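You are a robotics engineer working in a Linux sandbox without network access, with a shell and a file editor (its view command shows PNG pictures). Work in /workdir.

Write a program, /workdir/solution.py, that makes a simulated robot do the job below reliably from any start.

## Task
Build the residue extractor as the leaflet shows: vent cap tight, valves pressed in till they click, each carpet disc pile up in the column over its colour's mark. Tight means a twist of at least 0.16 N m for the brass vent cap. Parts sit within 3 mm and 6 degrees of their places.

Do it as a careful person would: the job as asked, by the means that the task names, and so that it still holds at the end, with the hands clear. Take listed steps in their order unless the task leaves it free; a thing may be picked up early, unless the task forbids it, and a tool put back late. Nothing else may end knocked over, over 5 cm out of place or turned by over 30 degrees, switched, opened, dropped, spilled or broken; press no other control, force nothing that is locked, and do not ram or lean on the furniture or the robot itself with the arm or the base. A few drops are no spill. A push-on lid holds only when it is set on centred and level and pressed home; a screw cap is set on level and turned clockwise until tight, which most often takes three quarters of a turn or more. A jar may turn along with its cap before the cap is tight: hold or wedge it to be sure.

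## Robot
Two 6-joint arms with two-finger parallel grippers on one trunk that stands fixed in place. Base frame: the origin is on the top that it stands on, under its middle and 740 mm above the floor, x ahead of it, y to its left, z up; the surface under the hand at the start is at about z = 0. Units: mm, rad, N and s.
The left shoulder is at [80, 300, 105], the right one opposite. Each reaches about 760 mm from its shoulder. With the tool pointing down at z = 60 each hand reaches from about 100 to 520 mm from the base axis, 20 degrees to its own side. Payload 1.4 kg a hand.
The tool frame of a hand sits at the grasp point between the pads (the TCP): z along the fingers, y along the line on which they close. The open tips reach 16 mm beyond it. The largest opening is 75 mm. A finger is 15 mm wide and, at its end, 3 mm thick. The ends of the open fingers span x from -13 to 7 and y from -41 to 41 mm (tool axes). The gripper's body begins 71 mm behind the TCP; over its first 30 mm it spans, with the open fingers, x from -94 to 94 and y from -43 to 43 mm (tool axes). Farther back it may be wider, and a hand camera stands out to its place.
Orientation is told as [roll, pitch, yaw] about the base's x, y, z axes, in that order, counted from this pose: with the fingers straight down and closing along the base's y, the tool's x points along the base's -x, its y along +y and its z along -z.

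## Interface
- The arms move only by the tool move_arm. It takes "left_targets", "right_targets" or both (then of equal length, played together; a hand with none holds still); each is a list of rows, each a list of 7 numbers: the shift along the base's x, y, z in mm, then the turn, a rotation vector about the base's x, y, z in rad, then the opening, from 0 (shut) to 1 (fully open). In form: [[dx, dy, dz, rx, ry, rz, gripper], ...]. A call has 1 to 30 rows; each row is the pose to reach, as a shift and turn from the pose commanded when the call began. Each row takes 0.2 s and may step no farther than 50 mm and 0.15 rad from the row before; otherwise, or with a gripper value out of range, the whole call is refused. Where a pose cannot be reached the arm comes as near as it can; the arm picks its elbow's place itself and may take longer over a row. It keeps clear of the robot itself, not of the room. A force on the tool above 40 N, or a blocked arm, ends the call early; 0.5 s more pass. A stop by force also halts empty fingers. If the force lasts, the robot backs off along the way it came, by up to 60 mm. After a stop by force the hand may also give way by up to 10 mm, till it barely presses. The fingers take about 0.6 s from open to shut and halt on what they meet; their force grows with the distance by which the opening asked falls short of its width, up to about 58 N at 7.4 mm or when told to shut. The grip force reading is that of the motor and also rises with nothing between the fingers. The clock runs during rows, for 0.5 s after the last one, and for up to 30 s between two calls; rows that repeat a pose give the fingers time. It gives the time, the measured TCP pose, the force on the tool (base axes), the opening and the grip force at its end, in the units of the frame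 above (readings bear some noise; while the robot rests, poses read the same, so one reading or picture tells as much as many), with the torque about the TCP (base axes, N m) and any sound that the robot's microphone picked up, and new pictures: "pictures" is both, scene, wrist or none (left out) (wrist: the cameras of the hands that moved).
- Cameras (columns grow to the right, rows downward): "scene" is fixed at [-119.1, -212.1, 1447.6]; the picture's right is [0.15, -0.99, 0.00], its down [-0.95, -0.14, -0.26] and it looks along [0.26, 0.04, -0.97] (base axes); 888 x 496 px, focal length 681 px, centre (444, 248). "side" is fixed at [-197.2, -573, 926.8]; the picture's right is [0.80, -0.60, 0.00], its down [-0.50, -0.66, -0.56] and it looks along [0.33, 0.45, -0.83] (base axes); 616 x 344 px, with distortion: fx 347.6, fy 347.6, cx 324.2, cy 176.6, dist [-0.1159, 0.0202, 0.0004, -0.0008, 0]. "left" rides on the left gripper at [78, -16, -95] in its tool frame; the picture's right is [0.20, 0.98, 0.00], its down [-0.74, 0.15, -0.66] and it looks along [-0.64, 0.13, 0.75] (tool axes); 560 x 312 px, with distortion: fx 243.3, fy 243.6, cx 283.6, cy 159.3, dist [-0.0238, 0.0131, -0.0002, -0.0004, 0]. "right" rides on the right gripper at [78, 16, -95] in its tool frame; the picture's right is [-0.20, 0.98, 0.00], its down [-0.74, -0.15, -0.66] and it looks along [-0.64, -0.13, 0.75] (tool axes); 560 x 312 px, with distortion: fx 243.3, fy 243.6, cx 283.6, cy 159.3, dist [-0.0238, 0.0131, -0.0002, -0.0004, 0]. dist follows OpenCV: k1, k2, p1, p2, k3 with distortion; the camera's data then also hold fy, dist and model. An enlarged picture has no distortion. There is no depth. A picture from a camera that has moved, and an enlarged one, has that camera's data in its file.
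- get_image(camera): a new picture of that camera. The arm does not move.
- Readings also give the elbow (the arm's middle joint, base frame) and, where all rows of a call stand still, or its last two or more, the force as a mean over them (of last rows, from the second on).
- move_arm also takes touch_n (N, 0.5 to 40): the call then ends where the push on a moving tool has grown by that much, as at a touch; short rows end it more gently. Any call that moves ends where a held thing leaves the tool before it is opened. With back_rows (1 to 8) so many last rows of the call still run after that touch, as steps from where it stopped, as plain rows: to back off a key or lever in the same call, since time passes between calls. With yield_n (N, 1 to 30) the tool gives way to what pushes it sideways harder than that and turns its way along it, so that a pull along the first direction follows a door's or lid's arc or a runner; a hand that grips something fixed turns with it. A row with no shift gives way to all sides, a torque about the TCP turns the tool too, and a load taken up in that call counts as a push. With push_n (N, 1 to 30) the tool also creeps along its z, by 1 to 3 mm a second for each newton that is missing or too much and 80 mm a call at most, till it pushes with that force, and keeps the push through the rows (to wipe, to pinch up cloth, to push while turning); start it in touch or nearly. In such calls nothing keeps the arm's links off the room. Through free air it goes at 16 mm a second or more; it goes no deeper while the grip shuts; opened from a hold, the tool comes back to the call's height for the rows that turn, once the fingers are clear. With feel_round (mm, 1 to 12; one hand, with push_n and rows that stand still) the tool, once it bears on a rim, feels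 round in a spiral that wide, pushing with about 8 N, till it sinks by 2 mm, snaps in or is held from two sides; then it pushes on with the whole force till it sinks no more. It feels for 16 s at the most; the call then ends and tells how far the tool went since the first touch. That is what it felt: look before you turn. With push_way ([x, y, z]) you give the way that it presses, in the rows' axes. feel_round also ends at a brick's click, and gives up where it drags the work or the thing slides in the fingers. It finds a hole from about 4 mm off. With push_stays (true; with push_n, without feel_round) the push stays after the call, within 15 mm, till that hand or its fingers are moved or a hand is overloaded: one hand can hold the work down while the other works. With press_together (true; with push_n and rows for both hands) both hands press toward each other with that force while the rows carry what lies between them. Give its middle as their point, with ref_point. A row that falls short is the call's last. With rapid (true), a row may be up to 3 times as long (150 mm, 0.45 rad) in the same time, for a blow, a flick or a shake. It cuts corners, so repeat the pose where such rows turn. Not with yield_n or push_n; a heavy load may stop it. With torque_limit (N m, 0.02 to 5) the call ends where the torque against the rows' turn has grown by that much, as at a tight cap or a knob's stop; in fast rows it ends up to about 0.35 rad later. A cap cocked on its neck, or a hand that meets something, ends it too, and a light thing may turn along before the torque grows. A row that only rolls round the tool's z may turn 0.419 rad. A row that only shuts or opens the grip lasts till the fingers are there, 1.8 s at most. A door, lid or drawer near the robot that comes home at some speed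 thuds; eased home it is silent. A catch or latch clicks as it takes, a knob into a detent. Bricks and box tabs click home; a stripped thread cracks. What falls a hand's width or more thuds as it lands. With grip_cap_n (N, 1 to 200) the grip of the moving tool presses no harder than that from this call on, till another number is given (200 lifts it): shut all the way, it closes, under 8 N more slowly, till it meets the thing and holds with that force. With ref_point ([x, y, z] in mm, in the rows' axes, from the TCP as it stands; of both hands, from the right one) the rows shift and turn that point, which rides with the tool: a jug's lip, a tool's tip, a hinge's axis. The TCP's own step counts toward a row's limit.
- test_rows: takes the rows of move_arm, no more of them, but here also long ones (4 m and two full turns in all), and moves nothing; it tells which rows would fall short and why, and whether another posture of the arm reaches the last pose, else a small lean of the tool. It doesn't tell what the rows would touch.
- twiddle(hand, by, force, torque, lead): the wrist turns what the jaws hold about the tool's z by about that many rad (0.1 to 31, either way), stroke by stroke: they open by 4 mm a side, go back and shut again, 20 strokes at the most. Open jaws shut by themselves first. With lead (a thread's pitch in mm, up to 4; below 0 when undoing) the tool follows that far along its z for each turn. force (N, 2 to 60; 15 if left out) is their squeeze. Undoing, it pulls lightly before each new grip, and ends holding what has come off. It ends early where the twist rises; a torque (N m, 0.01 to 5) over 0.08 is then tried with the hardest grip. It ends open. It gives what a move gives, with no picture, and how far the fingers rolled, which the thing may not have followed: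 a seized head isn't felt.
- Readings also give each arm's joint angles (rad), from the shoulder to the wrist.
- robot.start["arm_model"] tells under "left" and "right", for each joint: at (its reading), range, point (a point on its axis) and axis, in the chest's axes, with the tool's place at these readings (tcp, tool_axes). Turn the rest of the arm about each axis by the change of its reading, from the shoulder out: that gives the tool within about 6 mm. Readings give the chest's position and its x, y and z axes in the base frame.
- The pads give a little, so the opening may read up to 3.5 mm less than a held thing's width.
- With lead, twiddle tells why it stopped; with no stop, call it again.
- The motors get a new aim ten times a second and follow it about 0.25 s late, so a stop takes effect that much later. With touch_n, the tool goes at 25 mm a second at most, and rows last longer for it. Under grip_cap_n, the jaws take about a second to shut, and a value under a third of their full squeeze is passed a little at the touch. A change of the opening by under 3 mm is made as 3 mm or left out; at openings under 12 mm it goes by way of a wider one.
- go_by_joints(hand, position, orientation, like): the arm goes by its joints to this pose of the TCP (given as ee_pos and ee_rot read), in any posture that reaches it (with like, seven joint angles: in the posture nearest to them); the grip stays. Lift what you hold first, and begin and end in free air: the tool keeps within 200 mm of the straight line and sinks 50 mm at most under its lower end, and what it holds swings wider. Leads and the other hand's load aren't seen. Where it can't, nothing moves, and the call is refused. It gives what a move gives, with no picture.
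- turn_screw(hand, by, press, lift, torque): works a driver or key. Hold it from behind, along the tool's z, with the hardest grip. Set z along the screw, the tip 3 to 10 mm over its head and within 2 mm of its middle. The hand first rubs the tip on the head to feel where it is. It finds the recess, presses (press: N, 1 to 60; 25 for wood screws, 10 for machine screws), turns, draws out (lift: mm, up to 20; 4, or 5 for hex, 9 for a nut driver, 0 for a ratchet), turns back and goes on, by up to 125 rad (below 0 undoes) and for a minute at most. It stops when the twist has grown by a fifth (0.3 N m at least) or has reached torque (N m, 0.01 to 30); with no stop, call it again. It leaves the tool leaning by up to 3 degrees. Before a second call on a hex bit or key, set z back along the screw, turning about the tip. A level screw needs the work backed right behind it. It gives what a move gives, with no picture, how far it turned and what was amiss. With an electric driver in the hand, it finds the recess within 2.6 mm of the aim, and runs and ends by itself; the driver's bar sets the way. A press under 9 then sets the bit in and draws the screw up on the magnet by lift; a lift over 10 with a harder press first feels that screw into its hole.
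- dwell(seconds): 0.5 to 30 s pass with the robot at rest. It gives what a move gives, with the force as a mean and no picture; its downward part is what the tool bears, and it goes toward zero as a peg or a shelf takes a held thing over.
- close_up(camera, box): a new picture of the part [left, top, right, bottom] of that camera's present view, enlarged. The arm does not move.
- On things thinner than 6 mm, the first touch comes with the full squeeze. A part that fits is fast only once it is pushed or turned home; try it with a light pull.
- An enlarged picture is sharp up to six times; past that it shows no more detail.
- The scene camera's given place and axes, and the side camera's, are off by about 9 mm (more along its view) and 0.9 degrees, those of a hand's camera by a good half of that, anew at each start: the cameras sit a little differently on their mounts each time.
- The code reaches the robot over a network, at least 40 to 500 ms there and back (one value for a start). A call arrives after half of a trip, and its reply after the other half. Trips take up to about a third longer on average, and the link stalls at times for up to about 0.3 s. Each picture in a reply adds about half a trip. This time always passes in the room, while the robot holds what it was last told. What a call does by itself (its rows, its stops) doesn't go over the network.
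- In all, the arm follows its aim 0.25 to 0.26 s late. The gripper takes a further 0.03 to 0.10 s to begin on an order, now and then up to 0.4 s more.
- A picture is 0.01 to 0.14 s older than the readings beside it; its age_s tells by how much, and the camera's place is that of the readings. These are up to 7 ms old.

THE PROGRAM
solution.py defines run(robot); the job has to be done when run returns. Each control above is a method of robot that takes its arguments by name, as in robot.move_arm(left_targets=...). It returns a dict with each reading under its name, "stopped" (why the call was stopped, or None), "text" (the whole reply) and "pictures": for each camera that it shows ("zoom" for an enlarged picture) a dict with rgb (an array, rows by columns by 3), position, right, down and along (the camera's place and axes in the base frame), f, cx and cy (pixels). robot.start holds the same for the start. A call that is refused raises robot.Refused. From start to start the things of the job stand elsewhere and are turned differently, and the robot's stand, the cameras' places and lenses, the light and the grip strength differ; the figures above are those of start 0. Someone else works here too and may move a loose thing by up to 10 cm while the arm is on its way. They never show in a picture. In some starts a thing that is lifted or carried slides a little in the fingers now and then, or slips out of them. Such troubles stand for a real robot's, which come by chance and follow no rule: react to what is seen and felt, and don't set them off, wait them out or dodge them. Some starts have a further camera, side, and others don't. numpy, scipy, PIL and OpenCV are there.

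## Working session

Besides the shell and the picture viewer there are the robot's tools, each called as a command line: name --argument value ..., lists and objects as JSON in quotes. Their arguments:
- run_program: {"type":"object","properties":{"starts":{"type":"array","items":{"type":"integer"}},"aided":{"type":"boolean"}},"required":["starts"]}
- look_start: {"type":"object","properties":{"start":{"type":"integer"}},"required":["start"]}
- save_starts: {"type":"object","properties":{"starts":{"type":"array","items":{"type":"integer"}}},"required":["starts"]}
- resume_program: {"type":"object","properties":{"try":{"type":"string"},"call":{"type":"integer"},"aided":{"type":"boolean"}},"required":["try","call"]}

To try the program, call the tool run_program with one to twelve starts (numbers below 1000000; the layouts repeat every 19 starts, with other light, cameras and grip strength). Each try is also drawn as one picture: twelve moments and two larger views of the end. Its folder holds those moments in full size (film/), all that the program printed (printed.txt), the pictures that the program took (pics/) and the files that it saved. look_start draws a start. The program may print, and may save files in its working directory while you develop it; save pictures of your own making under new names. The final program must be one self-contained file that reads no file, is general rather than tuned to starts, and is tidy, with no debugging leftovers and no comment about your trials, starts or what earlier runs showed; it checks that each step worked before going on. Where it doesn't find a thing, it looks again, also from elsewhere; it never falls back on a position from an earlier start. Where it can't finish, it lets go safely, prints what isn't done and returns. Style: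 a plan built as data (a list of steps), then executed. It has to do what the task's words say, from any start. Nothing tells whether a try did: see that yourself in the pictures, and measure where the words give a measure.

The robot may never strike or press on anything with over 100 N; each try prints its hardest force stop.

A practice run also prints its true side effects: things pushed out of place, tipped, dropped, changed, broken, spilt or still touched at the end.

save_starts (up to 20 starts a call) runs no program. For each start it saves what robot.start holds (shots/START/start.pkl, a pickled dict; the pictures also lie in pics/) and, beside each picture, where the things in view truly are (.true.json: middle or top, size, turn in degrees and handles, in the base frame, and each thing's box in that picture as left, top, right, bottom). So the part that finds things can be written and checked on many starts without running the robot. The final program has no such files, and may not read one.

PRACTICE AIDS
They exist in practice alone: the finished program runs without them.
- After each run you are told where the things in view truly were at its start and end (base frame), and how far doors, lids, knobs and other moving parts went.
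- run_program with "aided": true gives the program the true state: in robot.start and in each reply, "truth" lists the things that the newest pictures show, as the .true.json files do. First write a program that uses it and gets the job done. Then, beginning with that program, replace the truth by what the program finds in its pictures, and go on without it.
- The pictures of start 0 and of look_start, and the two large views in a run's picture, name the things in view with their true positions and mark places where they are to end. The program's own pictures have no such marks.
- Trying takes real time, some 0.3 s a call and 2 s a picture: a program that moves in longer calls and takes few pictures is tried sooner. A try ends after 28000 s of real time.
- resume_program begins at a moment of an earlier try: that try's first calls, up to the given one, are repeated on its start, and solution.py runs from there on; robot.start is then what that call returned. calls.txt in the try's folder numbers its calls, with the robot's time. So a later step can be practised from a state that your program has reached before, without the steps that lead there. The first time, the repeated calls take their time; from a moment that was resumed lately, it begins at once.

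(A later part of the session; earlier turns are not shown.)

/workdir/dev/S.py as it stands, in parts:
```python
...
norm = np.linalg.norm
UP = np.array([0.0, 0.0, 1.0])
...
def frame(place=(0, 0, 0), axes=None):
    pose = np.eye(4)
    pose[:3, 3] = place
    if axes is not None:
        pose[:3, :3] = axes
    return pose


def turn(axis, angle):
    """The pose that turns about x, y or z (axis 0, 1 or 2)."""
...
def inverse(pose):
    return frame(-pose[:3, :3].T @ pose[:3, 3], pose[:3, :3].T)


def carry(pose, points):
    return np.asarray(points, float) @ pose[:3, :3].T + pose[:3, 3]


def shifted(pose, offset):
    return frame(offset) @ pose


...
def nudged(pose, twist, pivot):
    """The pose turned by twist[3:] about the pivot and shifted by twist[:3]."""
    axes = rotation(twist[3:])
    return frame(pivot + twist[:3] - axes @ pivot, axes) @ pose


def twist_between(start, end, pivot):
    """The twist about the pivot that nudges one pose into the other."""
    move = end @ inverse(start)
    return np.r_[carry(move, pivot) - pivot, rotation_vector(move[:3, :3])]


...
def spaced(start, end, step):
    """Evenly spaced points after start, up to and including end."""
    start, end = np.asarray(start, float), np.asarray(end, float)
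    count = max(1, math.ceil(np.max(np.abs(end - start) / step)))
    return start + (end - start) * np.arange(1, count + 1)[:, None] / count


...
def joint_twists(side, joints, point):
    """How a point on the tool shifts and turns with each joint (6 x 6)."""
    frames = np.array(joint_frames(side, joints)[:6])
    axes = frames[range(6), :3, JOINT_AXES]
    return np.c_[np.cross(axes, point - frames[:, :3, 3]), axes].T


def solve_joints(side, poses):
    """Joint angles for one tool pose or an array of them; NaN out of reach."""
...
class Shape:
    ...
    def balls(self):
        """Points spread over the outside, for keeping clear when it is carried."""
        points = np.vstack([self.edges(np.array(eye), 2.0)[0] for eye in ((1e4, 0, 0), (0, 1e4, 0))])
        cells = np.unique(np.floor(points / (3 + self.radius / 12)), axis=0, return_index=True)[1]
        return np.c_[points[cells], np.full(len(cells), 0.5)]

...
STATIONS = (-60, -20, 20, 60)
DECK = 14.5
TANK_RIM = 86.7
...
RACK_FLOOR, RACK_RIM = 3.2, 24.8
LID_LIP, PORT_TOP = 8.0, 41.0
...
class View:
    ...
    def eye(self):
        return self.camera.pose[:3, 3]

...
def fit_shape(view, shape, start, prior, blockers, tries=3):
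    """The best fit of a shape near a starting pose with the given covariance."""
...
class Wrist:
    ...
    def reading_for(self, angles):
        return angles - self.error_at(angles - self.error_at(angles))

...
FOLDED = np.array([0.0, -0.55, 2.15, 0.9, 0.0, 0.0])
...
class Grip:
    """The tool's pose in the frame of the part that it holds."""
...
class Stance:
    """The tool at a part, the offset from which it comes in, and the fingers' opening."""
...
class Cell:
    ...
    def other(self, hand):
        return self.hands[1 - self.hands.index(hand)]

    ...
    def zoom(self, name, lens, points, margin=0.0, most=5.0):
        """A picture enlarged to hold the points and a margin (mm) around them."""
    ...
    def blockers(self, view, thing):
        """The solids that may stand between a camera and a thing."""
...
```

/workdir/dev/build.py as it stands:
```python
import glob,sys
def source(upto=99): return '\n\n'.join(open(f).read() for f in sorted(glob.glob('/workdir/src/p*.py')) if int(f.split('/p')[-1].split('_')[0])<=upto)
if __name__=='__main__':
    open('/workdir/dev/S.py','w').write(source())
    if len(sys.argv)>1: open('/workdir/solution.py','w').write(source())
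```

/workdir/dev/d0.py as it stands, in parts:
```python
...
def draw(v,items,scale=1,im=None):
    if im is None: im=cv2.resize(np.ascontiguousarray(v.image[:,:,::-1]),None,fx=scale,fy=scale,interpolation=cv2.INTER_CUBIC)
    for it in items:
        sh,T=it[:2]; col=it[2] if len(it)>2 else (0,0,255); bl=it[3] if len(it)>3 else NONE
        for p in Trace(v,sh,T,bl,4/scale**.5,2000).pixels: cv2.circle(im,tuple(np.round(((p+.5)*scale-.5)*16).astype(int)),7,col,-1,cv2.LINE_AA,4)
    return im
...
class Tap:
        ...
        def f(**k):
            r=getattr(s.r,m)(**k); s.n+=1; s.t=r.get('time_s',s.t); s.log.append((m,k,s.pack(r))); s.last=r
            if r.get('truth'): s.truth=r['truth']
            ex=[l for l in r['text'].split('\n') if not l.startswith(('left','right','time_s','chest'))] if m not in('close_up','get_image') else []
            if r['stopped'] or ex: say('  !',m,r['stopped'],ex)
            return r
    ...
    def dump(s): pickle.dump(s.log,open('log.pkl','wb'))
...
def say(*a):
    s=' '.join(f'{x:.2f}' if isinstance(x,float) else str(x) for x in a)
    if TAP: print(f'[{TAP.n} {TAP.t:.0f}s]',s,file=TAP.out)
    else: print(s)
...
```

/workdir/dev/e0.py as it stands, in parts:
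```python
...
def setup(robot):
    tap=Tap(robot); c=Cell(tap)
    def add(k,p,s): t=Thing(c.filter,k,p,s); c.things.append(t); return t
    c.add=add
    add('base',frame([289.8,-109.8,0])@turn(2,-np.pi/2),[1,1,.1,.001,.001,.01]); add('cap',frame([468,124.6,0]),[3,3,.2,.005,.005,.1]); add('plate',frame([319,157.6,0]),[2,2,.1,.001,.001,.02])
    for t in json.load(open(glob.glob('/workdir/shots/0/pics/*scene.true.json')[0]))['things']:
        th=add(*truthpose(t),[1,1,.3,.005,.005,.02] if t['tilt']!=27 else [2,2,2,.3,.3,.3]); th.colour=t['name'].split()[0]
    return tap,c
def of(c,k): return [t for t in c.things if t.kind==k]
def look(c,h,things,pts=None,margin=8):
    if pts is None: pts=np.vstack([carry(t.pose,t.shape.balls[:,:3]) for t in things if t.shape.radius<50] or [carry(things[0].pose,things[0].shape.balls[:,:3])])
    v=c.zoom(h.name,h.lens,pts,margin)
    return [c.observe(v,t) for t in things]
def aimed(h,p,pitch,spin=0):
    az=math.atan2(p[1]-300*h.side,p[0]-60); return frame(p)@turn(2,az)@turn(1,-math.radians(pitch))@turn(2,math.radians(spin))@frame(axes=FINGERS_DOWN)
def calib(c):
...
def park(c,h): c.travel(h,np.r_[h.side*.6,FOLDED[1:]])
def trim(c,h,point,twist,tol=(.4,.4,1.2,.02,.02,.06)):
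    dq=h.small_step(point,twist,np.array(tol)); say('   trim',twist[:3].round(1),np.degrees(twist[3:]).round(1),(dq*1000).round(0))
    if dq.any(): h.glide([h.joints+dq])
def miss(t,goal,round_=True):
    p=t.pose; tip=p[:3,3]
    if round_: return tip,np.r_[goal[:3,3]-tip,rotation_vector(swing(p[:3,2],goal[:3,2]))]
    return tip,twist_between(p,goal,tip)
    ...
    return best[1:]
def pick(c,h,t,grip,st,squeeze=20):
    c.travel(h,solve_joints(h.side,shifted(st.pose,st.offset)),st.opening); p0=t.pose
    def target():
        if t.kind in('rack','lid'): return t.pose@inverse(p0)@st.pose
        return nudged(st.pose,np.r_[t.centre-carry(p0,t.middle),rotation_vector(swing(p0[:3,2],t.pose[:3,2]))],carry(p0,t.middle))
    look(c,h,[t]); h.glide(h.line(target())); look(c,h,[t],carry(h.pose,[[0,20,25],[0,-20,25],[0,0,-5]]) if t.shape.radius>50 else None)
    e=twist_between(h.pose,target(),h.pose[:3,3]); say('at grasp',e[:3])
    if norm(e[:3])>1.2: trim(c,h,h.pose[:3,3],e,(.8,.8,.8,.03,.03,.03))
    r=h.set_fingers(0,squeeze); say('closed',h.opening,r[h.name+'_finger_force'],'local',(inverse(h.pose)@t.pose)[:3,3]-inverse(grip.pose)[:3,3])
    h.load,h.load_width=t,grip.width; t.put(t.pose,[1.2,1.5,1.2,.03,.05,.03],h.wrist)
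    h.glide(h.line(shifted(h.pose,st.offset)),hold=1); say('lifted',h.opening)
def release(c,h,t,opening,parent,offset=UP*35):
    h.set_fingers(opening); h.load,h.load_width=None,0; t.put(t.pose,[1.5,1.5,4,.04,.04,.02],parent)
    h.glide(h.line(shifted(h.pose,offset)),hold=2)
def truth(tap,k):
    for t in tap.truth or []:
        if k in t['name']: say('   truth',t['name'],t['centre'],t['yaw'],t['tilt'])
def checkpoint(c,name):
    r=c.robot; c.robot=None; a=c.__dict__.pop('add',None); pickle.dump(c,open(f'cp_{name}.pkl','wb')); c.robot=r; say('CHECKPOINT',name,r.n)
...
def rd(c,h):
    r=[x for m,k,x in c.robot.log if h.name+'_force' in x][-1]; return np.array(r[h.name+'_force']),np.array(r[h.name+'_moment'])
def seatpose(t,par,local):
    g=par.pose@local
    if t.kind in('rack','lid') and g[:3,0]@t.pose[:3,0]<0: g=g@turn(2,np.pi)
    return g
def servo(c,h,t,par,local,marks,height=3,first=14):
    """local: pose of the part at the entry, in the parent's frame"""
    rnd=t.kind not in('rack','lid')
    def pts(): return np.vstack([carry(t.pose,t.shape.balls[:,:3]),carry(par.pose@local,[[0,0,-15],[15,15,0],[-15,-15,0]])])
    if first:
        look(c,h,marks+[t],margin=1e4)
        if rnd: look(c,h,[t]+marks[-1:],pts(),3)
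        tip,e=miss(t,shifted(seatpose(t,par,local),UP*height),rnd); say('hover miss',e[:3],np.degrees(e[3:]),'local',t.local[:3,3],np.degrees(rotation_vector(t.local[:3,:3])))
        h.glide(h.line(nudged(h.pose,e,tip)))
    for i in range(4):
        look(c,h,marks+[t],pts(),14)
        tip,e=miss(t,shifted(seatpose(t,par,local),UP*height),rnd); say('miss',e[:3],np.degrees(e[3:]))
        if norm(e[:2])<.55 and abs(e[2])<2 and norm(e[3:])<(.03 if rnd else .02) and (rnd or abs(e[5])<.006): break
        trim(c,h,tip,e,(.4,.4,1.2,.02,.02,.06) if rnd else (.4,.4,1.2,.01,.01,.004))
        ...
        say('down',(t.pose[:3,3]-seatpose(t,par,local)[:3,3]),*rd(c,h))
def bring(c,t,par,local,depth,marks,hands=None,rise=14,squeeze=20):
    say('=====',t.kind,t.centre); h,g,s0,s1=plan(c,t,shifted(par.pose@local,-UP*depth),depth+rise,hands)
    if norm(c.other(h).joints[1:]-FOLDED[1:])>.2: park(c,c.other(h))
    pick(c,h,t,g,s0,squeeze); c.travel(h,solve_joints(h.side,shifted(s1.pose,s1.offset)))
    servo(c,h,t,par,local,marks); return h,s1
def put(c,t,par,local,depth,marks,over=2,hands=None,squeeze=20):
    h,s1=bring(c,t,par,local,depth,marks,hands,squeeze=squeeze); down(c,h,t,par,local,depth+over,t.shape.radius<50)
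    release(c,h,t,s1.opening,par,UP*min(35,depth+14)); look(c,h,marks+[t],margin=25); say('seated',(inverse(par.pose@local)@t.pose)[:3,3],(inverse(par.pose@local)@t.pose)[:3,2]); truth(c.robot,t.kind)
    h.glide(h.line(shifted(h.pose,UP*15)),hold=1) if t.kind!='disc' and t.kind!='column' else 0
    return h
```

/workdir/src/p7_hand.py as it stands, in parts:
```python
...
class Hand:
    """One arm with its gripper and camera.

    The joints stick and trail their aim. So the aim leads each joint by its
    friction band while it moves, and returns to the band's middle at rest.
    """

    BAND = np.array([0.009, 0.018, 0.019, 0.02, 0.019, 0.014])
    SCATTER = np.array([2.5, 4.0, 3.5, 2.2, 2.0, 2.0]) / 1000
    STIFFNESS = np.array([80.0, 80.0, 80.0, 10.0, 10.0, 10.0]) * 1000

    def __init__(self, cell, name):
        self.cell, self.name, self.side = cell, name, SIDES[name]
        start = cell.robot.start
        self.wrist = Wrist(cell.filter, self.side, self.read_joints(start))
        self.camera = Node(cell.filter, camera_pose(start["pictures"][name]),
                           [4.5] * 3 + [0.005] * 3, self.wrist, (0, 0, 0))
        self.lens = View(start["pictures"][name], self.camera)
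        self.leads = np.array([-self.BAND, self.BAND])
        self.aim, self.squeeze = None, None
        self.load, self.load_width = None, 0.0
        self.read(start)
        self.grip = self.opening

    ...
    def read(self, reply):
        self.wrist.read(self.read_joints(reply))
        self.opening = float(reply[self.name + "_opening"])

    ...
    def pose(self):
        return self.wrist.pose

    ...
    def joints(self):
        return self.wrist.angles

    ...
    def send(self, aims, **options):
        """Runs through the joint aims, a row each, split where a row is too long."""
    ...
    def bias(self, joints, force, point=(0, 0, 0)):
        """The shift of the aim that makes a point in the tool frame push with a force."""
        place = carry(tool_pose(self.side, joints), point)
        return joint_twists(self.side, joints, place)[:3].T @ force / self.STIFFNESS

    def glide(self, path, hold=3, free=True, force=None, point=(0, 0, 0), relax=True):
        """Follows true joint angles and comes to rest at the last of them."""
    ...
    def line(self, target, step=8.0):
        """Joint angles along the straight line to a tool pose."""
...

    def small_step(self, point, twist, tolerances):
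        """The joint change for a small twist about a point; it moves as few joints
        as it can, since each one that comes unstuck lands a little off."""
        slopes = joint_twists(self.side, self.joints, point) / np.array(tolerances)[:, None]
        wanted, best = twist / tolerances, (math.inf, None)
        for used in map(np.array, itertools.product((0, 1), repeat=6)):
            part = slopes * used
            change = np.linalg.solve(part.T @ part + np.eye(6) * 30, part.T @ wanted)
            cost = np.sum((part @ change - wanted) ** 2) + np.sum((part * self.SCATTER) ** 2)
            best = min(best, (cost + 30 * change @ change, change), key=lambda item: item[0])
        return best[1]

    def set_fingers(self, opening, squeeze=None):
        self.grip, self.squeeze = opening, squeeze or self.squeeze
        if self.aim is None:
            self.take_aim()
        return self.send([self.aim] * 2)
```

```bash
cd /workdir; python - <<'E'
import re
s=open('src/p7_hand.py').read()
a=s.index('    def small_step'); b=s.index('    def set_fingers')
s=s[:a]+'''    def pulse(self, change):
        """A brief tug that moves stuck joints by a small, bounded amount."""
        way, before = np.sign(change), self.wrist.joints
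        edge = np.where(way > 0, self.leads[1], self.leads[0]) + way * self.stiction
        self.send([np.where(way != 0, before + edge + 3 * change, self.rest_aim), self.rest_aim + change])
        short = way * (change - (self.wrist.joints - before))
        self.stiction = np.clip(self.stiction + np.clip(short, -0.004, 0.003), -0.004, 0.02)

    def small_step(self, point, twist, scales):
        """The joint change for a small twist about a point. It moves as few joints
        as it can, since each one that comes unstuck lands a little off."""
        slopes = scales @ joint_twists(self.side, self.joints, point)
        wanted, best = scales @ twist, (math.inf, None)
        for used in map(np.array, itertools.product((0, 1), repeat=6)):
            part = slopes * used
            change = np.linalg.solve(part.T @ part + np.eye(6) * 100, part.T @ wanted)
            cost = np.sum((part @ change - wanted) ** 2) + np.sum((part * (0.0007 + 0.2 * np.abs(change))) ** 2)
            best = min(best, (cost + 100 * change @ change, change), key=lambda item: item[0])
        return best[1]

    def steer(self, miss, scales, tries=7):
        """Nudges the arm till the scaled twist that miss() gives is within one.
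        Tells whether it had to move at all."""
        for attempt in range(tries):
            point, twist = miss()
            if np.abs(scales @ twist).max() < 1:
                return attempt > 0
            change = self.small_step(point, twist, scales)
            if np.abs(change).max() > 0.016:
                self.glide([self.joints + change])
            elif change.any():
                self.pulse(change)
        return True

'''+s[b:]
s=s.replace('''    SCATTER = np.array([2.5, 4.0, 3.5, 2.2, 2.0, 2.0]) / 1000
''','').replace('''        self.aim, self.squeeze = None, None
''','''        self.stiction = np.full(6, 0.003)
        self.aim, self.squeeze = None, None
''')
open('src/p7_hand.py','w').write(s)
s=open('dev/e0.py').read()
a=s.index('def trim'); b=s.index('def miss')
s=s[:a]+'''_p=S.Hand.pulse
def pulse(h,ch):
    q=h.wrist.joints; _p(h,ch); say('      pulse',(ch*1000).round(1),((h.wrist.joints-q)*1000).round(1))
S.Hand.pulse=pulse
'''+s[b:]
s=s.replace("    if norm(e[:3])>1.2: trim(c,h,h.pose[:3,3],e,(.8,.8,.8,.03,.03,.03))","    h.steer(lambda:(h.pose[:3,3],twist_between(h.pose,target(),h.pose[:3,3])),np.diag([1,1,1,25,25,25.]))")
a=s.index("    for i in range(4):\n        look(c,h,marks+[t],pts(),14)"); b=s.index('def bring')
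s=s[:a]+'''    def ms():
        g=seatpose(t,par,local); v=joint_twists(h.side,h.joints,t.pose[:3,3])[:3,1]; return miss(t,shifted(g,v/v[2]*height),rnd)
    v=joint_twists(h.side,h.joints,t.pose[:3,3])[:3,1]; M=np.eye(6); M[:2,2]=-v[:2]/v[2]
    W=np.diag(1/np.array((.35,.35,1.3,.03,.03,.1) if rnd else (.35,.35,1.3,.02,.012,.004)))@M
    for i in range(5):
        look(c,h,marks+[t],pts(),14); tip,e=ms(); say('miss',(M@e)[:3],np.degrees(e[3:]))
        if np.abs(W@e).max()<1.4: break
        h.steer(ms,W)
def down(c,h,t,par,local,depth,rnd=True,marks=()):
    v=joint_twists(h.side,h.joints,t.pose[:3,3])[:3,1]; z=t.pose[2,3]-seatpose(t,par,local)[2,3]; dq=np.eye(6)[1]*(z+min(depth,5))/-v[2]
    h.glide(spaced(h.joints,h.joints+dq,.008),free=False)
    say('entered',(t.pose[:3,3]-seatpose(t,par,local)[:3,3]),*rd(c,h),(dq*1000).round())
    look(c,h,list(marks)+[t],margin=16); say('   seen',(t.pose[:3,3]-seatpose(t,par,local)[:3,3]))
    if depth>5:
        tip,e=miss(t,shifted(seatpose(t,par,local),-UP*depth),rnd); h.glide(h.line(nudged(h.pose,e,tip),5),free=False)
        say('down',(t.pose[:3,3]-seatpose(t,par,local)[:3,3]),*rd(c,h))
'''+s[b:]
s=s.replace("down(c,h,t,par,local,depth+over,t.shape.radius<50)","down(c,h,t,par,local,depth+over,t.shape.radius<50,marks)")
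open('dev/e0.py','w').write(s)
E
cat > solution.py <<'E'
import sys,traceback,os; sys.path.insert(0,'/workdir/dev')
from e0 import *
def push(c,h,t,lid,local,forces):
    pt=t.local[:3,3]; tip,e=miss(t,shifted(lid.pose@local,-UP*1.5)); q=solve_joints(h.side,nudged(h.pose,e,tip)); last=0
    for F in forces:
        a=h.wrist.reading_for(q)+h.leads.mean(0)
        r=h.send([a+h.bias(q,-UP*f,pt) for f in list(np.linspace(last,F,3)[1:])+[F]]); last=F
        p=t.pose[:3,3]-(lid.pose@local)[:3,3]; say('press',F,p,t.pose[:3,2],*rd(c,h),((h.aim-h.wrist.joints)*1000).round(),h.opening)
        v=c.zoom(h.name,h.lens,carry(t.pose,t.shape.balls[:,:3]),25); f=fit_shape(v,t.shape,t.pose,np.diag([9,9,25,.003,.003,.003]),c.blockers(v,t)); g=fit_shape(v,lid.shape,lid.pose,np.diag([9,9,25,.001,.001,.001]),c.blockers(v,lid))
        cv2.imwrite(f'dbg/{c.robot.n:04d}.jpg',draw(v,[(t.shape,f.pose),(lid.shape,g.pose)],1.3)); P=inverse(g.pose@local)@f.pose; say('     seen',P[:3,3],P[:3,2],f.support,g.support)
        if 'click' in r['text'] or norm(p[:2])>12: break
    h.send([a+h.bias(q,-UP*f,pt) for f in np.linspace(last,0,4)[1:]]); h.send([h.rest_aim])
def regrip(c,h,t,pitch):
    if norm(c.other(h).joints[1:]-FOLDED[1:])>.2: park(c,c.other(h))
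    T=aimed(h,carry(t.pose,[0,0,24]),pitch)@frame([0,0,-9]); st=Stance(0,T,UP*25,30.)
    pick(c,h,t,Grip(inverse(t.pose)@T,19),st,60,False)
def run(robot):
    tap,c=setup(robot); n=int(os.getcwd().split('start')[-1])//19
    try:
        for p,y in (([156,97,9.5],-82),([254,38,9.5],-170)): c.add('valve',frame(p)@turn(2,np.radians(y))@turn(1,np.pi/2)@frame([0,0,-17]),[3,3,.3,.01,.01,.15])
        L,R=c.hands; B=c.things[0]; calib(c); checkpoint(c,'calib')
        if n<2:
            rack=of(c,'rack')[0]; put(c,rack,B,frame([0,0,TANK_RIM]),TANK_RIM-DECK,[B],squeeze=60); checkpoint(c,'rack')
            for x,t in zip(STATIONS,of(c,'vial')): put(c,t,rack,frame([x,0,RACK_RIM]),14,[B,rack],over=0); checkpoint(c,f'vial{x}')
        else:
            lid=of(c,'lid')[0]; put(c,lid,B,frame([0,0,TANK_RIM]),8,[B],squeeze=40); checkpoint(c,'lid')
            for v,x,hs in ((of(c,'valve')[0],-20,[c.hands[n%2]]),(of(c,'valve')[1],20,None)):
                loc=frame([x,0,PORT_TOP]); h,s1=bring(c,v,lid,loc,9,[B,lid],hs,squeeze=60); down(c,h,v,lid,loc,3,True,[lid])
                push(c,h,v,lid,loc,(4,8,12,16,20,25,30) if n<4 else (3,6)); release(c,h,v,s1.opening,lid,UP*25); look(c,h,[lid,v],margin=25); truth(tap,'valve'); checkpoint(c,f'valve{x}')
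                if n>=4:
                    h=c.hands[n%2]; regrip(c,h,v,12); push(c,h,v,lid,loc,(4,8,12,16,20,25,30,35)); release(c,h,v,30,lid,UP*25); look(c,h,[lid,v],margin=25); truth(tap,'valve')
    except Exception: say(traceback.format_exc())
    finally: tap.dump()
E
sed -i 's/def pick(c,h,t,grip,st,squeeze=20):/def pick(c,h,t,grip,st,squeeze=20,lift=True):/; s/    h.glide(h.line(shifted(h.pose,st.offset)),hold=1); say(.lifted.,h.opening)/    if lift: h.glide(h.line(shifted(h.pose,st.offset)),hold=1); say("lifted",h.opening)/' dev/e0.py; cd dev; python build.py; python -c "import e0"
```

```text
(no output)
```

run_program --starts '[0,19,38,57,76,95]' --aided true

```text
start 0: the program ran to its end; ended at 234 s after 172 calls; force stops 0; side effects: none; picture: runs/013_start0/film.png
truly, at the start (base frame, mm): orange vial rack middle [435.0, -8.0, 31.0], turned -83.0 degrees; white extractor lid middle [452.0, -270.0, 21.0], turned -80.0 degrees; collecting vial middle [157.0, -217.0, 28.0], turned -144.0 degrees; filter column middle [489.0, 264.0, 34.0], turned -159.0 degrees; blue carpet disc middle [206.0, -507.0, 7.0], turned -50.0 degrees; collecting vial middle [134.0, -425.0, 28.0], turned 143.0 degrees; filter column middle [402.0, 263.0, 34.0], turned 126.0 degrees; yellow carpet disc middle [401.0, -402.0, 10.0], turned -180.0 degrees; collecting vial middle [139.0, -99.0, 28.0], turned 180.0 degrees; filter column middle [222.0, 36.0, 34.0], turned -166.0 degrees; red carpet disc middle [454.0, -411.0, 7.0], turned -65.0 degrees; collecting vial middle [244.0, -337.0, 28.0], turned -111.0 degrees; filter column middle [95.0, 114.0, 34.0], turned 6.0 degrees; green carpet disc middle [420.0, -458.0, 7.0], turned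 37.0 degrees; teal flow valve middle [179.0, -35.0, 10.0], turned -144.0 degrees; teal flow valve middle [318.0, 69.0, 10.0], turned -85.0 degrees
truly, at the end (base frame, mm): orange vial rack middle [290.0, -110.0, 46.0], turned -90.0 degrees; white extractor lid middle [452.0, -270.0, 21.0], turned -80.0 degrees; collecting vial middle [296.0, -32.0, 69.0], turned -120.0 degrees; filter column middle [489.0, 264.0, 34.0], turned -159.0 degrees; blue carpet disc middle [206.0, -507.0, 7.0], turned -50.0 degrees; collecting vial middle [164.0, -443.0, 28.0], turned 145.0 degrees; filter column middle [402.0, 263.0, 34.0], turned 126.0 degrees; yellow carpet disc middle [401.0, -402.0, 10.0], turned -180.0 degrees; collecting vial middle [139.0, -99.0, 28.0], turned 180.0 degrees; filter column middle [222.0, 36.0, 34.0], turned -166.0 degrees; red carpet disc middle [454.0, -411.0, 7.0], turned -65.0 degrees; collecting vial middle [244.0, -337.0, 28.0], turned -111.0 degrees; filter column middle [95.0, 114.0, 34.0], turned 6.0 degrees; green carpet disc middle [420.0, -458.0, 7.0], turned 37.0 degrees; teal flow valve middle [179.0, -35.0, 10.0], turned -144.0 degrees; teal flow valve middle [318.0, 69.0, 10.0], turned -85.0 degrees

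start 19: the program ran to its end; ended at 236 s after 150 calls; force stops 0; side effects: none; picture: runs/013_start19/film.png
truly, at the start (base frame, mm): orange vial rack middle [435.0, -8.0, 31.0], turned -83.0 degrees; white extractor lid middle [452.0, -270.0, 21.0], turned -80.0 degrees; collecting vial middle [157.0, -217.0, 28.0], turned -144.0 degrees; filter column middle [489.0, 264.0, 34.0], turned -159.0 degrees; blue carpet disc middle [206.0, -507.0, 7.0], turned -50.0 degrees; collecting vial middle [134.0, -425.0, 28.0], turned 143.0 degrees; filter column middle [402.0, 263.0, 34.0], turned 126.0 degrees; yellow carpet disc middle [401.0, -402.0, 10.0], turned -180.0 degrees; collecting vial middle [139.0, -99.0, 28.0], turned 180.0 degrees; filter column middle [222.0, 36.0, 34.0], turned -166.0 degrees; red carpet disc middle [454.0, -411.0, 7.0], turned -65.0 degrees; collecting vial middle [244.0, -337.0, 28.0], turned -111.0 degrees; filter column middle [95.0, 114.0, 34.0], turned 6.0 degrees; green carpet disc middle [420.0, -458.0, 7.0], turned 37.0 degrees; teal flow valve middle [179.0, -35.0, 10.0], turned -144.0 degrees; teal flow valve middle [318.0, 69.0, 10.0], turned -85.0 degrees
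truly, at the end (base frame, mm): orange vial rack middle [290.0, -111.0, 46.0], turned -90.0 degrees; white extractor lid middle [452.0, -270.0, 21.0], turned -80.0 degrees; collecting vial middle [291.0, -51.0, 47.0], turned -60.0 degrees; filter column middle [489.0, 264.0, 34.0], turned -159.0 degrees; blue carpet disc middle [206.0, -507.0, 7.0], turned -50.0 degrees; collecting vial middle [290.0, -91.0, 47.0], turned -25.0 degrees; filter column middle [402.0, 263.0, 34.0], turned 126.0 degrees; yellow carpet disc middle [401.0, -402.0, 10.0], turned -180.0 degrees; collecting vial middle [290.0, -131.0, 47.0], turned -164.0 degrees; filter column middle [222.0, 36.0, 34.0], turned -166.0 degrees; red carpet disc middle [454.0, -411.0, 7.0], turned -65.0 degrees; collecting vial middle [291.0, -172.0, 47.0], turned 4.0 degrees; filter column middle [95.0, 114.0, 34.0], turned 6.0 degrees; green carpet disc middle [420.0, -458.0, 7.0], turned 37.0 degrees; teal flow valve middle [179.0, -35.0, 10.0], turned -144.0 degrees; teal flow valve middle [318.0, 69.0, 10.0], turned -85.0 degrees

start 38: the program ran to its end; ended at 48 s after 28 calls; force stops 0; side effects: none; picture: runs/013_start38/film.png
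truly, at the start (base frame, mm): orange vial rack middle [435.0, -8.0, 31.0], turned -83.0 degrees; white extractor lid middle [452.0, -270.0, 21.0], turned -80.0 degrees; collecting vial middle [157.0, -217.0, 28.0], turned -144.0 degrees; filter column middle [489.0, 264.0, 34.0], turned -159.0 degrees; blue carpet disc middle [206.0, -507.0, 7.0], turned -50.0 degrees; collecting vial middle [134.0, -425.0, 28.0], turned 143.0 degrees; filter column middle [402.0, 263.0, 34.0], turned 126.0 degrees; yellow carpet disc middle [401.0, -402.0, 10.0], turned -180.0 degrees; collecting vial middle [139.0, -99.0, 28.0], turned 180.0 degrees; filter column middle [222.0, 36.0, 34.0], turned -166.0 degrees; red carpet disc middle [454.0, -411.0, 7.0], turned -65.0 degrees; collecting vial middle [244.0, -337.0, 28.0], turned -111.0 degrees; filter column middle [95.0, 114.0, 34.0], turned 6.0 degrees; green carpet disc middle [420.0, -458.0, 7.0], turned 37.0 degrees; teal flow valve middle [179.0, -35.0, 10.0], turned -144.0 degrees; teal flow valve middle [318.0, 69.0, 10.0], turned -85.0 degrees
truly, at the end (base frame, mm): orange vial rack middle [435.0, -8.0, 31.0], turned -83.0 degrees; white extractor lid middle [440.0, -268.0, 21.0], turned -59.0 degrees; collecting vial middle [157.0, -217.0, 28.0], turned -144.0 degrees; filter column middle [489.0, 264.0, 34.0], turned -159.0 degrees; blue carpet disc middle [206.0, -507.0, 7.0], turned -50.0 degrees; collecting vial middle [134.0, -425.0, 28.0], turned 143.0 degrees; filter column middle [402.0, 263.0, 34.0], turned 126.0 degrees; yellow carpet disc middle [401.0, -402.0, 10.0], turned -180.0 degrees; collecting vial middle [139.0, -99.0, 28.0], turned 180.0 degrees; filter column middle [222.0, 36.0,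 34.0], turned -166.0 degrees; red carpet disc middle [454.0, -411.0, 7.0], turned -65.0 degrees; collecting vial middle [244.0, -337.0, 28.0], turned -111.0 degrees; filter column middle [95.0, 114.0, 34.0], turned 6.0 degrees; green carpet disc middle [420.0, -458.0, 7.0], turned 37.0 degrees; teal flow valve middle [179.0, -35.0, 10.0], turned -144.0 degrees; teal flow valve middle [318.0, 69.0, 10.0], turned -85.0 degrees

start 57: the program ran to its end; ended at 53 s after 26 calls; force stops 0; side effects: none; picture: runs/013_start57/film.png
truly, at the start (base frame, mm): orange vial rack middle [435.0, -8.0, 31.0], turned -83.0 degrees; white extractor lid middle [452.0, -270.0, 21.0], turned -80.0 degrees; collecting vial middle [157.0, -217.0, 28.0], turned -144.0 degrees; filter column middle [489.0, 264.0, 34.0], turned -159.0 degrees; blue carpet disc middle [206.0, -507.0, 7.0], turned -50.0 degrees; collecting vial middle [134.0, -425.0, 28.0], turned 143.0 degrees; filter column middle [402.0, 263.0, 34.0], turned 126.0 degrees; yellow carpet disc middle [401.0, -402.0, 10.0], turned -180.0 degrees; collecting vial middle [139.0, -99.0, 28.0], turned 180.0 degrees; filter column middle [222.0, 36.0, 34.0], turned -166.0 degrees; red carpet disc middle [454.0, -411.0, 7.0], turned -65.0 degrees; collecting vial middle [244.0, -337.0, 28.0], turned -111.0 degrees; filter column middle [95.0, 114.0, 34.0], turned 6.0 degrees; green carpet disc middle [420.0, -458.0, 7.0], turned 37.0 degrees; teal flow valve middle [179.0, -35.0, 10.0], turned -144.0 degrees; teal flow valve middle [318.0, 69.0, 10.0], turned -85.0 degrees
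truly, at the end (base frame, mm): orange vial rack middle [435.0, -8.0, 31.0], turned -83.0 degrees; white extractor lid middle [428.0, -196.0, 21.0], turned -45.0 degrees; filter column middle [489.0, 264.0, 34.0], turned -159.0 degrees; blue carpet disc middle [206.0, -507.0, 7.0], turned -50.0 degrees; collecting vial middle [134.0, -425.0, 28.0], turned 143.0 degrees; filter column middle [402.0, 263.0, 34.0], turned 126.0 degrees; yellow carpet disc middle [401.0, -402.0, 10.0], turned -180.0 degrees; collecting vial middle [139.0, -99.0, 28.0], turned 180.0 degrees; filter column middle [222.0, 36.0, 34.0], turned -166.0 degrees; red carpet disc middle [454.0, -411.0, 7.0], turned -65.0 degrees; collecting vial middle [244.0, -337.0, 28.0], turned -111.0 degrees; filter column middle [95.0, 114.0, 34.0], turned 6.0 degrees; green carpet disc middle [420.0, -458.0, 7.0], turned 37.0 degrees; teal flow valve middle [179.0, -35.0, 10.0], turned -144.0 degrees; teal flow valve middle [318.0, 69.0, 10.0], turned -85.0 degrees; teal flow valve middle [155.0, 98.0, 10.0], turned -82.0 degrees

start 76: the program ran to its end; ended at 117 s after 73 calls; force stops 0; side effects: none; picture: runs/013_start76/film.png
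truly, at the start (base frame, mm): orange vial rack middle [435.0, -8.0, 31.0], turned -83.0 degrees; white extractor lid middle [452.0, -270.0, 21.0], turned -80.0 degrees; collecting vial middle [157.0, -217.0, 28.0], turned -144.0 degrees; filter column middle [489.0, 264.0, 34.0], turned -159.0 degrees; blue carpet disc middle [206.0, -507.0, 7.0], turned -50.0 degrees; collecting vial middle [134.0, -425.0, 28.0], turned 143.0 degrees; filter column middle [402.0, 263.0, 34.0], turned 126.0 degrees; yellow carpet disc middle [401.0, -402.0, 10.0], turned -180.0 degrees; collecting vial middle [139.0, -99.0, 28.0], turned 180.0 degrees; filter column middle [222.0, 36.0, 34.0], turned -166.0 degrees; red carpet disc middle [454.0, -411.0, 7.0], turned -65.0 degrees; collecting vial middle [244.0, -337.0, 28.0], turned -111.0 degrees; filter column middle [95.0, 114.0, 34.0], turned 6.0 degrees; green carpet disc middle [420.0, -458.0, 7.0], turned 37.0 degrees; teal flow valve middle [179.0, -35.0, 10.0], turned -144.0 degrees; teal flow valve middle [318.0, 69.0, 10.0], turned -85.0 degrees
truly, at the end (base frame, mm): orange vial rack middle [435.0, -8.0, 31.0], turned -83.0 degrees; white extractor lid middle [290.0, -110.0, 101.0], turned 90.0 degrees; collecting vial middle [157.0, -217.0, 28.0], turned -144.0 degrees; filter column middle [489.0, 264.0, 34.0], turned -159.0 degrees; blue carpet disc middle [206.0, -507.0, 7.0], turned -50.0 degrees; collecting vial middle [134.0, -425.0, 28.0], turned 143.0 degrees; filter column middle [402.0, 263.0, 34.0], turned 126.0 degrees; yellow carpet disc middle [401.0, -402.0, 10.0], turned -180.0 degrees; collecting vial middle [139.0, -99.0, 28.0], turned 180.0 degrees; filter column middle [222.0, 36.0,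 34.0], turned -166.0 degrees; red carpet disc middle [454.0, -411.0, 7.0], turned -65.0 degrees; collecting vial middle [244.0, -337.0, 28.0], turned -111.0 degrees; filter column middle [95.0, 114.0, 34.0], turned 6.0 degrees; green carpet disc middle [420.0, -458.0, 7.0], turned 37.0 degrees; teal flow valve middle [289.0, -129.0, 137.0], turned 134.0 degrees; teal flow valve middle [318.0, 69.0, 10.0], turned -85.0 degrees
  r = _umath_linalg.det(a, signature=signature)

start 95: the program ran to its end; ended at 167 s after 94 calls; force stops 0; side effects: none; picture: runs/013_start95/film.png
truly, at the start (base frame, mm): orange vial rack middle [435.0, -8.0, 31.0], turned -83.0 degrees; white extractor lid middle [452.0, -270.0, 21.0], turned -80.0 degrees; collecting vial middle [157.0, -217.0, 28.0], turned -144.0 degrees; filter column middle [489.0, 264.0, 34.0], turned -159.0 degrees; blue carpet disc middle [206.0, -507.0, 7.0], turned -50.0 degrees; collecting vial middle [134.0, -425.0, 28.0], turned 143.0 degrees; filter column middle [402.0, 263.0, 34.0], turned 126.0 degrees; yellow carpet disc middle [401.0, -402.0, 10.0], turned -180.0 degrees; collecting vial middle [139.0, -99.0, 28.0], turned 180.0 degrees; filter column middle [222.0, 36.0, 34.0], turned -166.0 degrees; red carpet disc middle [454.0, -411.0, 7.0], turned -65.0 degrees; collecting vial middle [244.0, -337.0, 28.0], turned -111.0 degrees; filter column middle [95.0, 114.0, 34.0], turned 6.0 degrees; green carpet disc middle [420.0, -458.0, 7.0], turned 37.0 degrees; teal flow valve middle [179.0, -35.0, 10.0], turned -144.0 degrees; teal flow valve middle [318.0, 69.0, 10.0], turned -85.0 degrees
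truly, at the end (base frame, mm): orange vial rack middle [435.0, -8.0, 31.0], turned -83.0 degrees; white extractor lid middle [290.0, -113.0, 104.0], turned 90.0 degrees; collecting vial middle [157.0, -217.0, 28.0], turned -144.0 degrees; filter column middle [489.0, 264.0, 34.0], turned -159.0 degrees; blue carpet disc middle [206.0, -507.0, 7.0], turned -50.0 degrees; collecting vial middle [134.0, -425.0, 28.0], turned 143.0 degrees; filter column middle [402.0, 263.0, 34.0], turned 126.0 degrees; yellow carpet disc middle [401.0, -402.0, 10.0], turned -180.0 degrees; collecting vial middle [139.0, -99.0, 28.0], turned 180.0 degrees; filter column middle [222.0, 36.0, 34.0], turned -166.0 degrees; red carpet disc middle [454.0, -411.0, 7.0], turned -65.0 degrees; collecting vial middle [244.0, -337.0, 28.0], turned -111.0 degrees; filter column middle [95.0, 114.0, 34.0], turned 6.0 degrees; green carpet disc middle [420.0, -458.0, 7.0], turned 37.0 degrees; teal flow valve middle [221.0, -118.0, 24.0], turned 114.0 degrees; teal flow valve middle [318.0, 69.0, 10.0], turned -85.0 degrees
```

```bash
cd /workdir; grep -v "fit \|truth" runs/013_start19/out.txt | cut -c1-170 | sed -n 2,75p
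```

```text
[18 33s] ===== rack [435.11  -8.16  30.8 ]
[18 33s] plan left 1.85 lean 24.00 [-5.9  0.  60.2]
[18 33s] plan right 0.08 lean 24.00 [-0.  -5.9 60.2]
[22 40s] at grasp [-0.66  1.66 -0.26]
[23 42s]       pulse [ 0.   0.   0.  -1.7 -9.4  2.6] [  1.    0.2  -1.6   0.2 -12.8   2.2]
[24 43s] closed 5.20 58.10 local [-0.62 -1.13  0.64]
[25 45s] lifted 5.20
[27 49s] hover miss [-0.45  1.65 -9.12] [ 0.57 -0.2  -0.09] local [17.87 -0.26 58.05] [ 114.24 -114.36  -24.06]
[29 51s] miss [0.43 0.54 2.89] [ 0.5  -0.41  0.05]
[30 52s]       pulse [ 0.  -7.8 -2.6  0.   0.   0. ] [-1.  -4.3 -0.3  0.1 -0.1  0.2]
[31 54s]       pulse [ 0.  -3.6 -2.3  0.  -0.9  0. ] [ 0.4 -3.8  0.3 -0.2 -0.1 -0.1]
[32 55s]       pulse [ 0.   0.  -2.4  0.   0.   0. ] [-0.8  0.1 -0.1 -0.1 -0.3  0.1]
[33 56s]       pulse [ 0.   0.  -2.2  0.   0.   0. ] [-0.  -0.1 -0.1  0.1  0.  -0. ]
[34 57s]       pulse [ 0.   0.  -2.2  0.   0.   0. ] [ 0.9  0.3 -1.4  0.1  0.4  0.2]
[35 57s] miss [0.11 0.19 0.37] [0.07 0.02 0.02]
[36 60s] entered [-0.71 -0.27 -5.78] [-0.9 -1.2 -2. ] [ 0.07  0.02 -0.02] [ 0. 28.  0.  0.  0.  0.]
[37 60s]    seen [-0.42 -0.72 -6.86]
[38 64s] down [ -0.36   1.51 -71.14] [2.5 2.4 5. ] [-0.07  0.03  0.03]
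[41 67s] seated [ -1.83  -0.62 -71.13] [-0.  0.  1.]
[42 69s] CHECKPOINT rack 42
[42 69s] ===== vial [ 157. -217.   28.]
[42 69s] plan left 0.21 lean 24.00 [-5.9  0.  52.2]
[42 69s] plan right 0.10 lean 16.00 [-4.3  0.  56.8]
[46 75s] at grasp [ 0.3  -0.12  0.41]
[47 78s] closed 21.20 16.60 local [-0.81 -0.29 -0.09]
[48 80s] lifted 21.20
[51 85s] hover miss [ -2.44   3.3  -10.65] [-0.53 -0.22 -0.  ] local [15.21 -0.13 52.32] [168.61 -45.19 -21.94]
[53 88s] miss [0.65 2.4  1.18] [ 0.06 -0.12  0.  ]
[54 90s]       pulse [ 0.   0.  -4.3 -3.6 -5.1  0. ] [-1.1 -0.6 -9.8 -3.8 -4.2  0. ]
[55 91s]       pulse [ 0.   1.   3.1  0.   0.  13.1] [ 1.2  0.1 11.   0.2  0.  18.9]
[56 92s]       pulse [  0.    0.   -4.4   0.    0.  -14.2] [ -0.2  -0.  -11.4  -0.2   0.3 -17.5]
[57 93s]       pulse [0.  0.  5.6 0.  0.  0. ] [-1.7  0.1  3.1  0.3 -0.1  0.4]
[58 94s]       pulse [0.  0.  2.2 0.  0.  5.9] [ 1.7  0.1 -0.2 -0.2  1.4  5.2]
[59 95s]       pulse [0.  0.  3.2 0.  0.  0. ] [-2.5 -0.1  1.3 -0.3 -1.6 -0.4]
[60 96s]       pulse [0.  0.  2.2 0.  0.  3.5] [-0.7 -0.3  0.3  0.1 -0.1  2.2]
[61 96s] miss [-0.2   0.18 -0.51] [-0.44  0.02 -0.  ]
[62 99s] entered [ 0.27  0.09 -3.01] [ 0.8 -0.5  1. ] [-0.08  0.02 -0.05] [ 0. 27.  0.  0.  0.  0.]
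[63 99s]    seen [ 0.27 -0.03 -2.76]
[64 101s] down [  1.62   2.09 -15.59] [ 1.2  0.6 -0.3] [ 0.    0.03 -0.01]
[67 104s] seated [  0.41   0.51 -22.19] [ 0. -0.  1.]
[68 106s] CHECKPOINT vial-60 68
[68 106s] ===== vial [ 134. -425.   28.]
[68 106s] plan right 0.08 lean 8.00 [-2.6  0.  57.3]
[73 119s] at grasp [ 0.92 -0.96 -0.1 ]
[74 122s] closed 21.60 16.40 local [-0.94  1.41  0.41]
[75 124s] lifted 21.60
[79 134s] hover miss [ -1.78  -9.58 -13.56] [-3.16  0.83 -0.01] local [ 0.65 -0.48 56.05] [153.35 -88.79  -8.55]
[81 137s] miss [0.8  0.24 0.93] [ 0.04 -0.44 -0.  ]
[82 138s]       pulse [  0.   -2.2  -1.3   0.    0.  -12.2] [  1.2   0.6  -8.1  -0.   -0.8 -13.9]
[83 139s]       pulse [ 0.  -2.7  4.4  0.   2.1  0.6] [ 0.3 -1.1 10.  -0.2  1.9 -0.3]
[84 140s]       pulse [ 0.  -2.7 -2.8  0.   0.  -6.7] [-1.8  0.3 -9.2  0.3  0.4 -7.5]
[85 142s]       pulse [ 0.   0.   1.6  0.   0.  15.9] [ 1.   0.1  0.5 -0.7  0.2 20. ]
[86 143s]       pulse [ 0.   0.   0.   0.   2.9 15.3] [ 1.3  0.8 -1.1  0.6  2.3 22.5]
[87 144s]       pulse [ 0.   0.   0.   0.   2.7 -3.9] [-1.  -0.4  0.1  0.5  2.2 -1.5]
[88 144s] miss [-0.7   0.09 -1.19] [ 0.07 -0.05  0.  ]
[89 145s]       pulse [ 0.   4.   0.   0.   0.  15.6] [-1.6  6.1  0.5 -0.7 -0.3 17.3]
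[90 145s] miss [0.03 0.18 0.58] [ 0.4  -0.46 -0.  ]
[91 148s] entered [-0.57 -0.08 -2.64] [-2.  -0.9 -0.9] [-0.01  0.04  0.  ] [ 0. 26.  0.  0.  0.  0.]
[92 148s]    seen [-0.11 -0.51 -2.58]
[93 150s] down [  0.3    0.54 -16.64] [ 0.4  0.5 -0.3] [ 0.05  0.02 -0.03]
[96 154s] seated [  0.93  -0.11 -21.36] [-0.01  0.    1.  ]
[97 155s] CHECKPOINT vial-20 97
[97 155s] ===== vial [139. -99.  28.]
[97 155s] plan left 0.34 lean 24.00 [-5.9  0.  56.1]
[97 155s] plan right 0.12 lean 24.00 [-5.9  0.  56.1]
[101 162s] at grasp [-0.69  1.5   1.97]
[102 163s]       pulse [ 3.6 -9.5  0.  -2.8 -2.7  0. ] [  7.  -22.   -0.2  -3.7  -1.3   0. ]
[103 164s]       pulse [ 0.  10.8  0.   1.5  3.8  0. ] [ 2.6 19.6  0.2  1.6  6.6 -0.5]
[104 165s]       pulse [-1.6 -5.9  0.   0.   0.   0. ] [ -0.7 -14.2  -1.2   1.1   0.7   0.6]
[105 166s]       pulse [0.  7.6 0.  0.  3.  6.5] [-1.6 20.5 -0.6  0.6  0.9  3.7]
[106 168s]       pulse [ 0.  -9.3  0.   0.   0.  -1.3] [  0.7 -19.2   0.4  -1.4   0.   -0.3]
[107 169s]       pulse [0.  6.7 0.  1.7 1.6 0. ] [ 1.3  8.2 -0.4  1.6  3.8  0.6]
[108 171s] closed 21.00 15.80 local [0.53 0.45 0.24]
[109 173s] lifted 21.00
```

```bash
cd /workdir; grep -v "fit \|pulse" runs/013_start76/out.txt | cut -c1-170 | sed -n 4,45p; echo; grep -v "fit \|pulse" runs/013_start95/out.txt | cut -c1-170 | sed -n 4,32p
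```

```text
[22 38s] at grasp [-1.    0.4  -1.92]
[24 42s] closed 27.80 35.20 local [ 0.06 -0.05  0.93]
[25 44s] lifted 27.80
[28 52s] hover miss [ 4.78  2.36 -3.19] [ 0.88 -2.02 -0.14] local [ 1.47  0.18 33.64] [   0.19 -172.15    0.62]
[30 54s] miss [3.79 0.92 2.03] [ 0.02 -1.25 -0.07]
[36 60s] miss [-0.06  3.23  2.46] [ 0.34 -0.36  0.1 ]
[40 63s] miss [ 0.48 -0.26  0.54] [-0.76 -0.41  0.03]
[41 66s] entered [-0.12  0.54 -4.85] [-1.4 -0.7 -2.2] [ 0.02  0.   -0.02] [ 0. 27.  0.  0.  0.  0.]
[42 66s]    seen [-0.19 -0.03 -5.37]
[43 68s] down [ 0.64  1.07 -7.13] [0.8 0.8 3.7] [-0.01  0.18 -0.01]
[46 70s] seated [-0.84  0.31 -7.62] [ 0.01 -0.    1.  ]
[46 70s]    truth white extractor lid [290.0, -110.0, 101.0] 90.00 0
[47 72s] CHECKPOINT lid 47
[47 72s] ===== valve [179. -35.  10.]
[47 72s] plan left 0.87 lean 96.00 [-12.3   0.   24.8]
[54 93s] at grasp [-0.41 -2.85  1.7 ]
[56 95s] closed 17.60 58.20 local [-0.87  0.03 -0.77]
[57 97s] lifted 17.60
[60 104s] hover miss [-0.42  0.13 -8.16] [-2.41  0.23  0.  ] local [24.76  0.17  8.69] [ 10.92 -83.24 -11.57]
[62 106s] miss [-0.18 -0.11  0.87] [ 0.09 -0.33 -0.  ]
[63 108s] entered [ 0.16 -0.07 -1.32] [-0.5  0.1  0.1] [ 0.02  0.   -0.05] [ 0. 11.  0.  0.  0.  0.]
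[64 108s]    seen [ 0.34  0.02 -1.23]
[65 110s] press 3 [-0.39  0.02 -2.23] [ 0.01 -0.02  1.  ] [-0.1  1.4  4. ] [-0.08 -0.02 -0.03] [ 0. 23. 16. 27. -5.  5.] 17.60
[66 110s]      seen [ 0.13 -0.82 -1.32] [-0.03 -0.    1.  ] 0.56 0.60
[67 111s] press 6 [ 0.11  0.32 -3.62] [ 0.01 -0.03  1.  ] [ 0.7 -1.6  6.3] [-0.11 -0.08  0.05] [ -2.  37.  29.  86. -13.   4.] 17.60
[68 111s]      seen [ 0.16 -1.14 -2.93] [-0.03 -0.02  1.  ] 0.57 0.51
[73 117s]    truth teal flow valve [289.0, -129.0, 137.0] 134.00 2
[73 117s]    truth teal flow valve [318.0, 69.0, 10.0] -85.00 90
[73 117s] CHECKPOINT valve-20 73
[73 117s] Traceback (most recent call last):
  File "solution.py", line 31, in run
    h=c.hands[n%2]; regrip(c,h,v,12); push(c,h,v,lid,loc,(4,8,12,16,20,25,30,35)); release(c,h,v,30,lid,UP*25); look(c,h,[lid,v],margin=25); truth(tap,'valve')
                    ~~~~~~^^^^^^^^^^
  File "solution.py", line 16, in regrip
    pick(c,h,t,Grip(inverse(t.pose)@T,19),st,60,False)
    ~~~~^^^^^^^^^^^^^^^^^^^^^^^^^^^^^^^^^^^^^^^^^^^^^^
  File "/workdir/dev/e0.py", line 52, in pick
    c.travel(h,solve_joints(h.side,shifted(st.pose,st.offset)),st.opening); p0=t.pose
    ~~~~~~~~^^^^^^^^^^^^^^^^^^^^^^^^^^^^^^^^^^^^^^^^^^^^^^^^^^^^^^^^^^^^^^
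  File "/workdir/dev/S.py", line 1333, in travel
    hand.glide(path[1:] or [goal])
    ~~~~~~~~~~^^^^^^^^^^^^^^^^^^^^

[22 45s] at grasp [ 0.71  0.69 -0.66]
[23 49s] closed 27.70 34.70 local [0.34 0.47 0.56]
[24 51s] lifted 27.70
[27 60s] hover miss [ 4.49  1.83 -4.19] [ 1.   -1.53 -0.19] local [ 1.31  0.1  33.58] [  -0.06 -172.05    0.1 ]
[29 62s] miss [3.45 0.18 0.57] [ 0.33 -1.06 -0.26]
[37 73s] miss [0.66 0.93 1.05] [ 0.05 -0.29  0.1 ]
[41 78s] miss [0.2  0.07 0.48] [-0.22 -0.26 -0.07]
[42 81s] entered [ 0.03 -0.31 -1.5 ] [-1.5 -0.9 -1.1] [ 0.04 -0.11  0.03] [ 0. 27.  0.  0.  0.  0.]
[43 81s]    seen [ 0.21 -0.49 -1.44]
[44 84s] down [ 0.63  0.01 -2.34] [0.1 1.3 4.8] [-0.17  0.24 -0.01]
[47 87s] seated [ 3.35  0.13 -4.24] [-0.03  0.    1.  ]
[47 87s]    truth white extractor lid [290.0, -113.0, 104.0] 90.00 2
[48 89s] CHECKPOINT lid 48
[48 89s] ===== valve [179. -35.  10.]
[48 89s] plan right 0.53 lean -56.00 [ 9.9  0.  30.7]
[52 98s] at grasp [-0.11 -0.01 -0.9 ]
[53 101s] closed 17.80 58.00 local [ 0.56 -0.19  0.84]
[54 103s] lifted 17.80
[58 112s] hover miss [ -3.93  -3.3  -10.  ] [-0.98 -1.5   0.05] local [-19.86  -0.12  26.54] [157.97  -0.08  85.82]
[60 115s] miss [ 0.15 -2.01  1.37] [-0.2  -0.18  0.01]
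[62 117s] miss [-0.26 -0.06 -0.31] [-0.11  0.33 -0.01]
[63 120s] entered [ 0.26  0.08 -2.22] [ 0.5 -0.1  0. ] [-0.01  0.07  0.04] [ 0. 32.  0.  0.  0.  0.]
[64 120s]    seen [ 0.18  0.11 -2.99]
[65 123s] press 3 [ 0.01  0.07 -3.2 ] [0.   0.06 1.  ] [-1.2  3.6  0.9] [-0.08 -0.08 -0.01] [  1. -11.  12. -12. -49.   4.] 17.80
[66 123s]      seen [ 0.48  0.54 -2.11] [-0.02  0.01  1.  ] 0.61 0.74
[67 125s] press 6 [-0.85  0.77 -5.51] [0.01 0.05 1.  ] [0.3 0.7 3.2] [-0.1  -0.16  0.01] [ -0.  -3.  17.  -8. -93.   9.] 17.80
[68 125s]      seen [ 0.46  0.65 -3.2 ] [-0.02  0.    1.  ] 0.60 0.75
[73 132s]    truth teal flow valve [221.0, -118.0, 24.0] 114.00 89
[73 132s]    truth teal flow valve [318.0, 69.0, 10.0] -85.00 90
```

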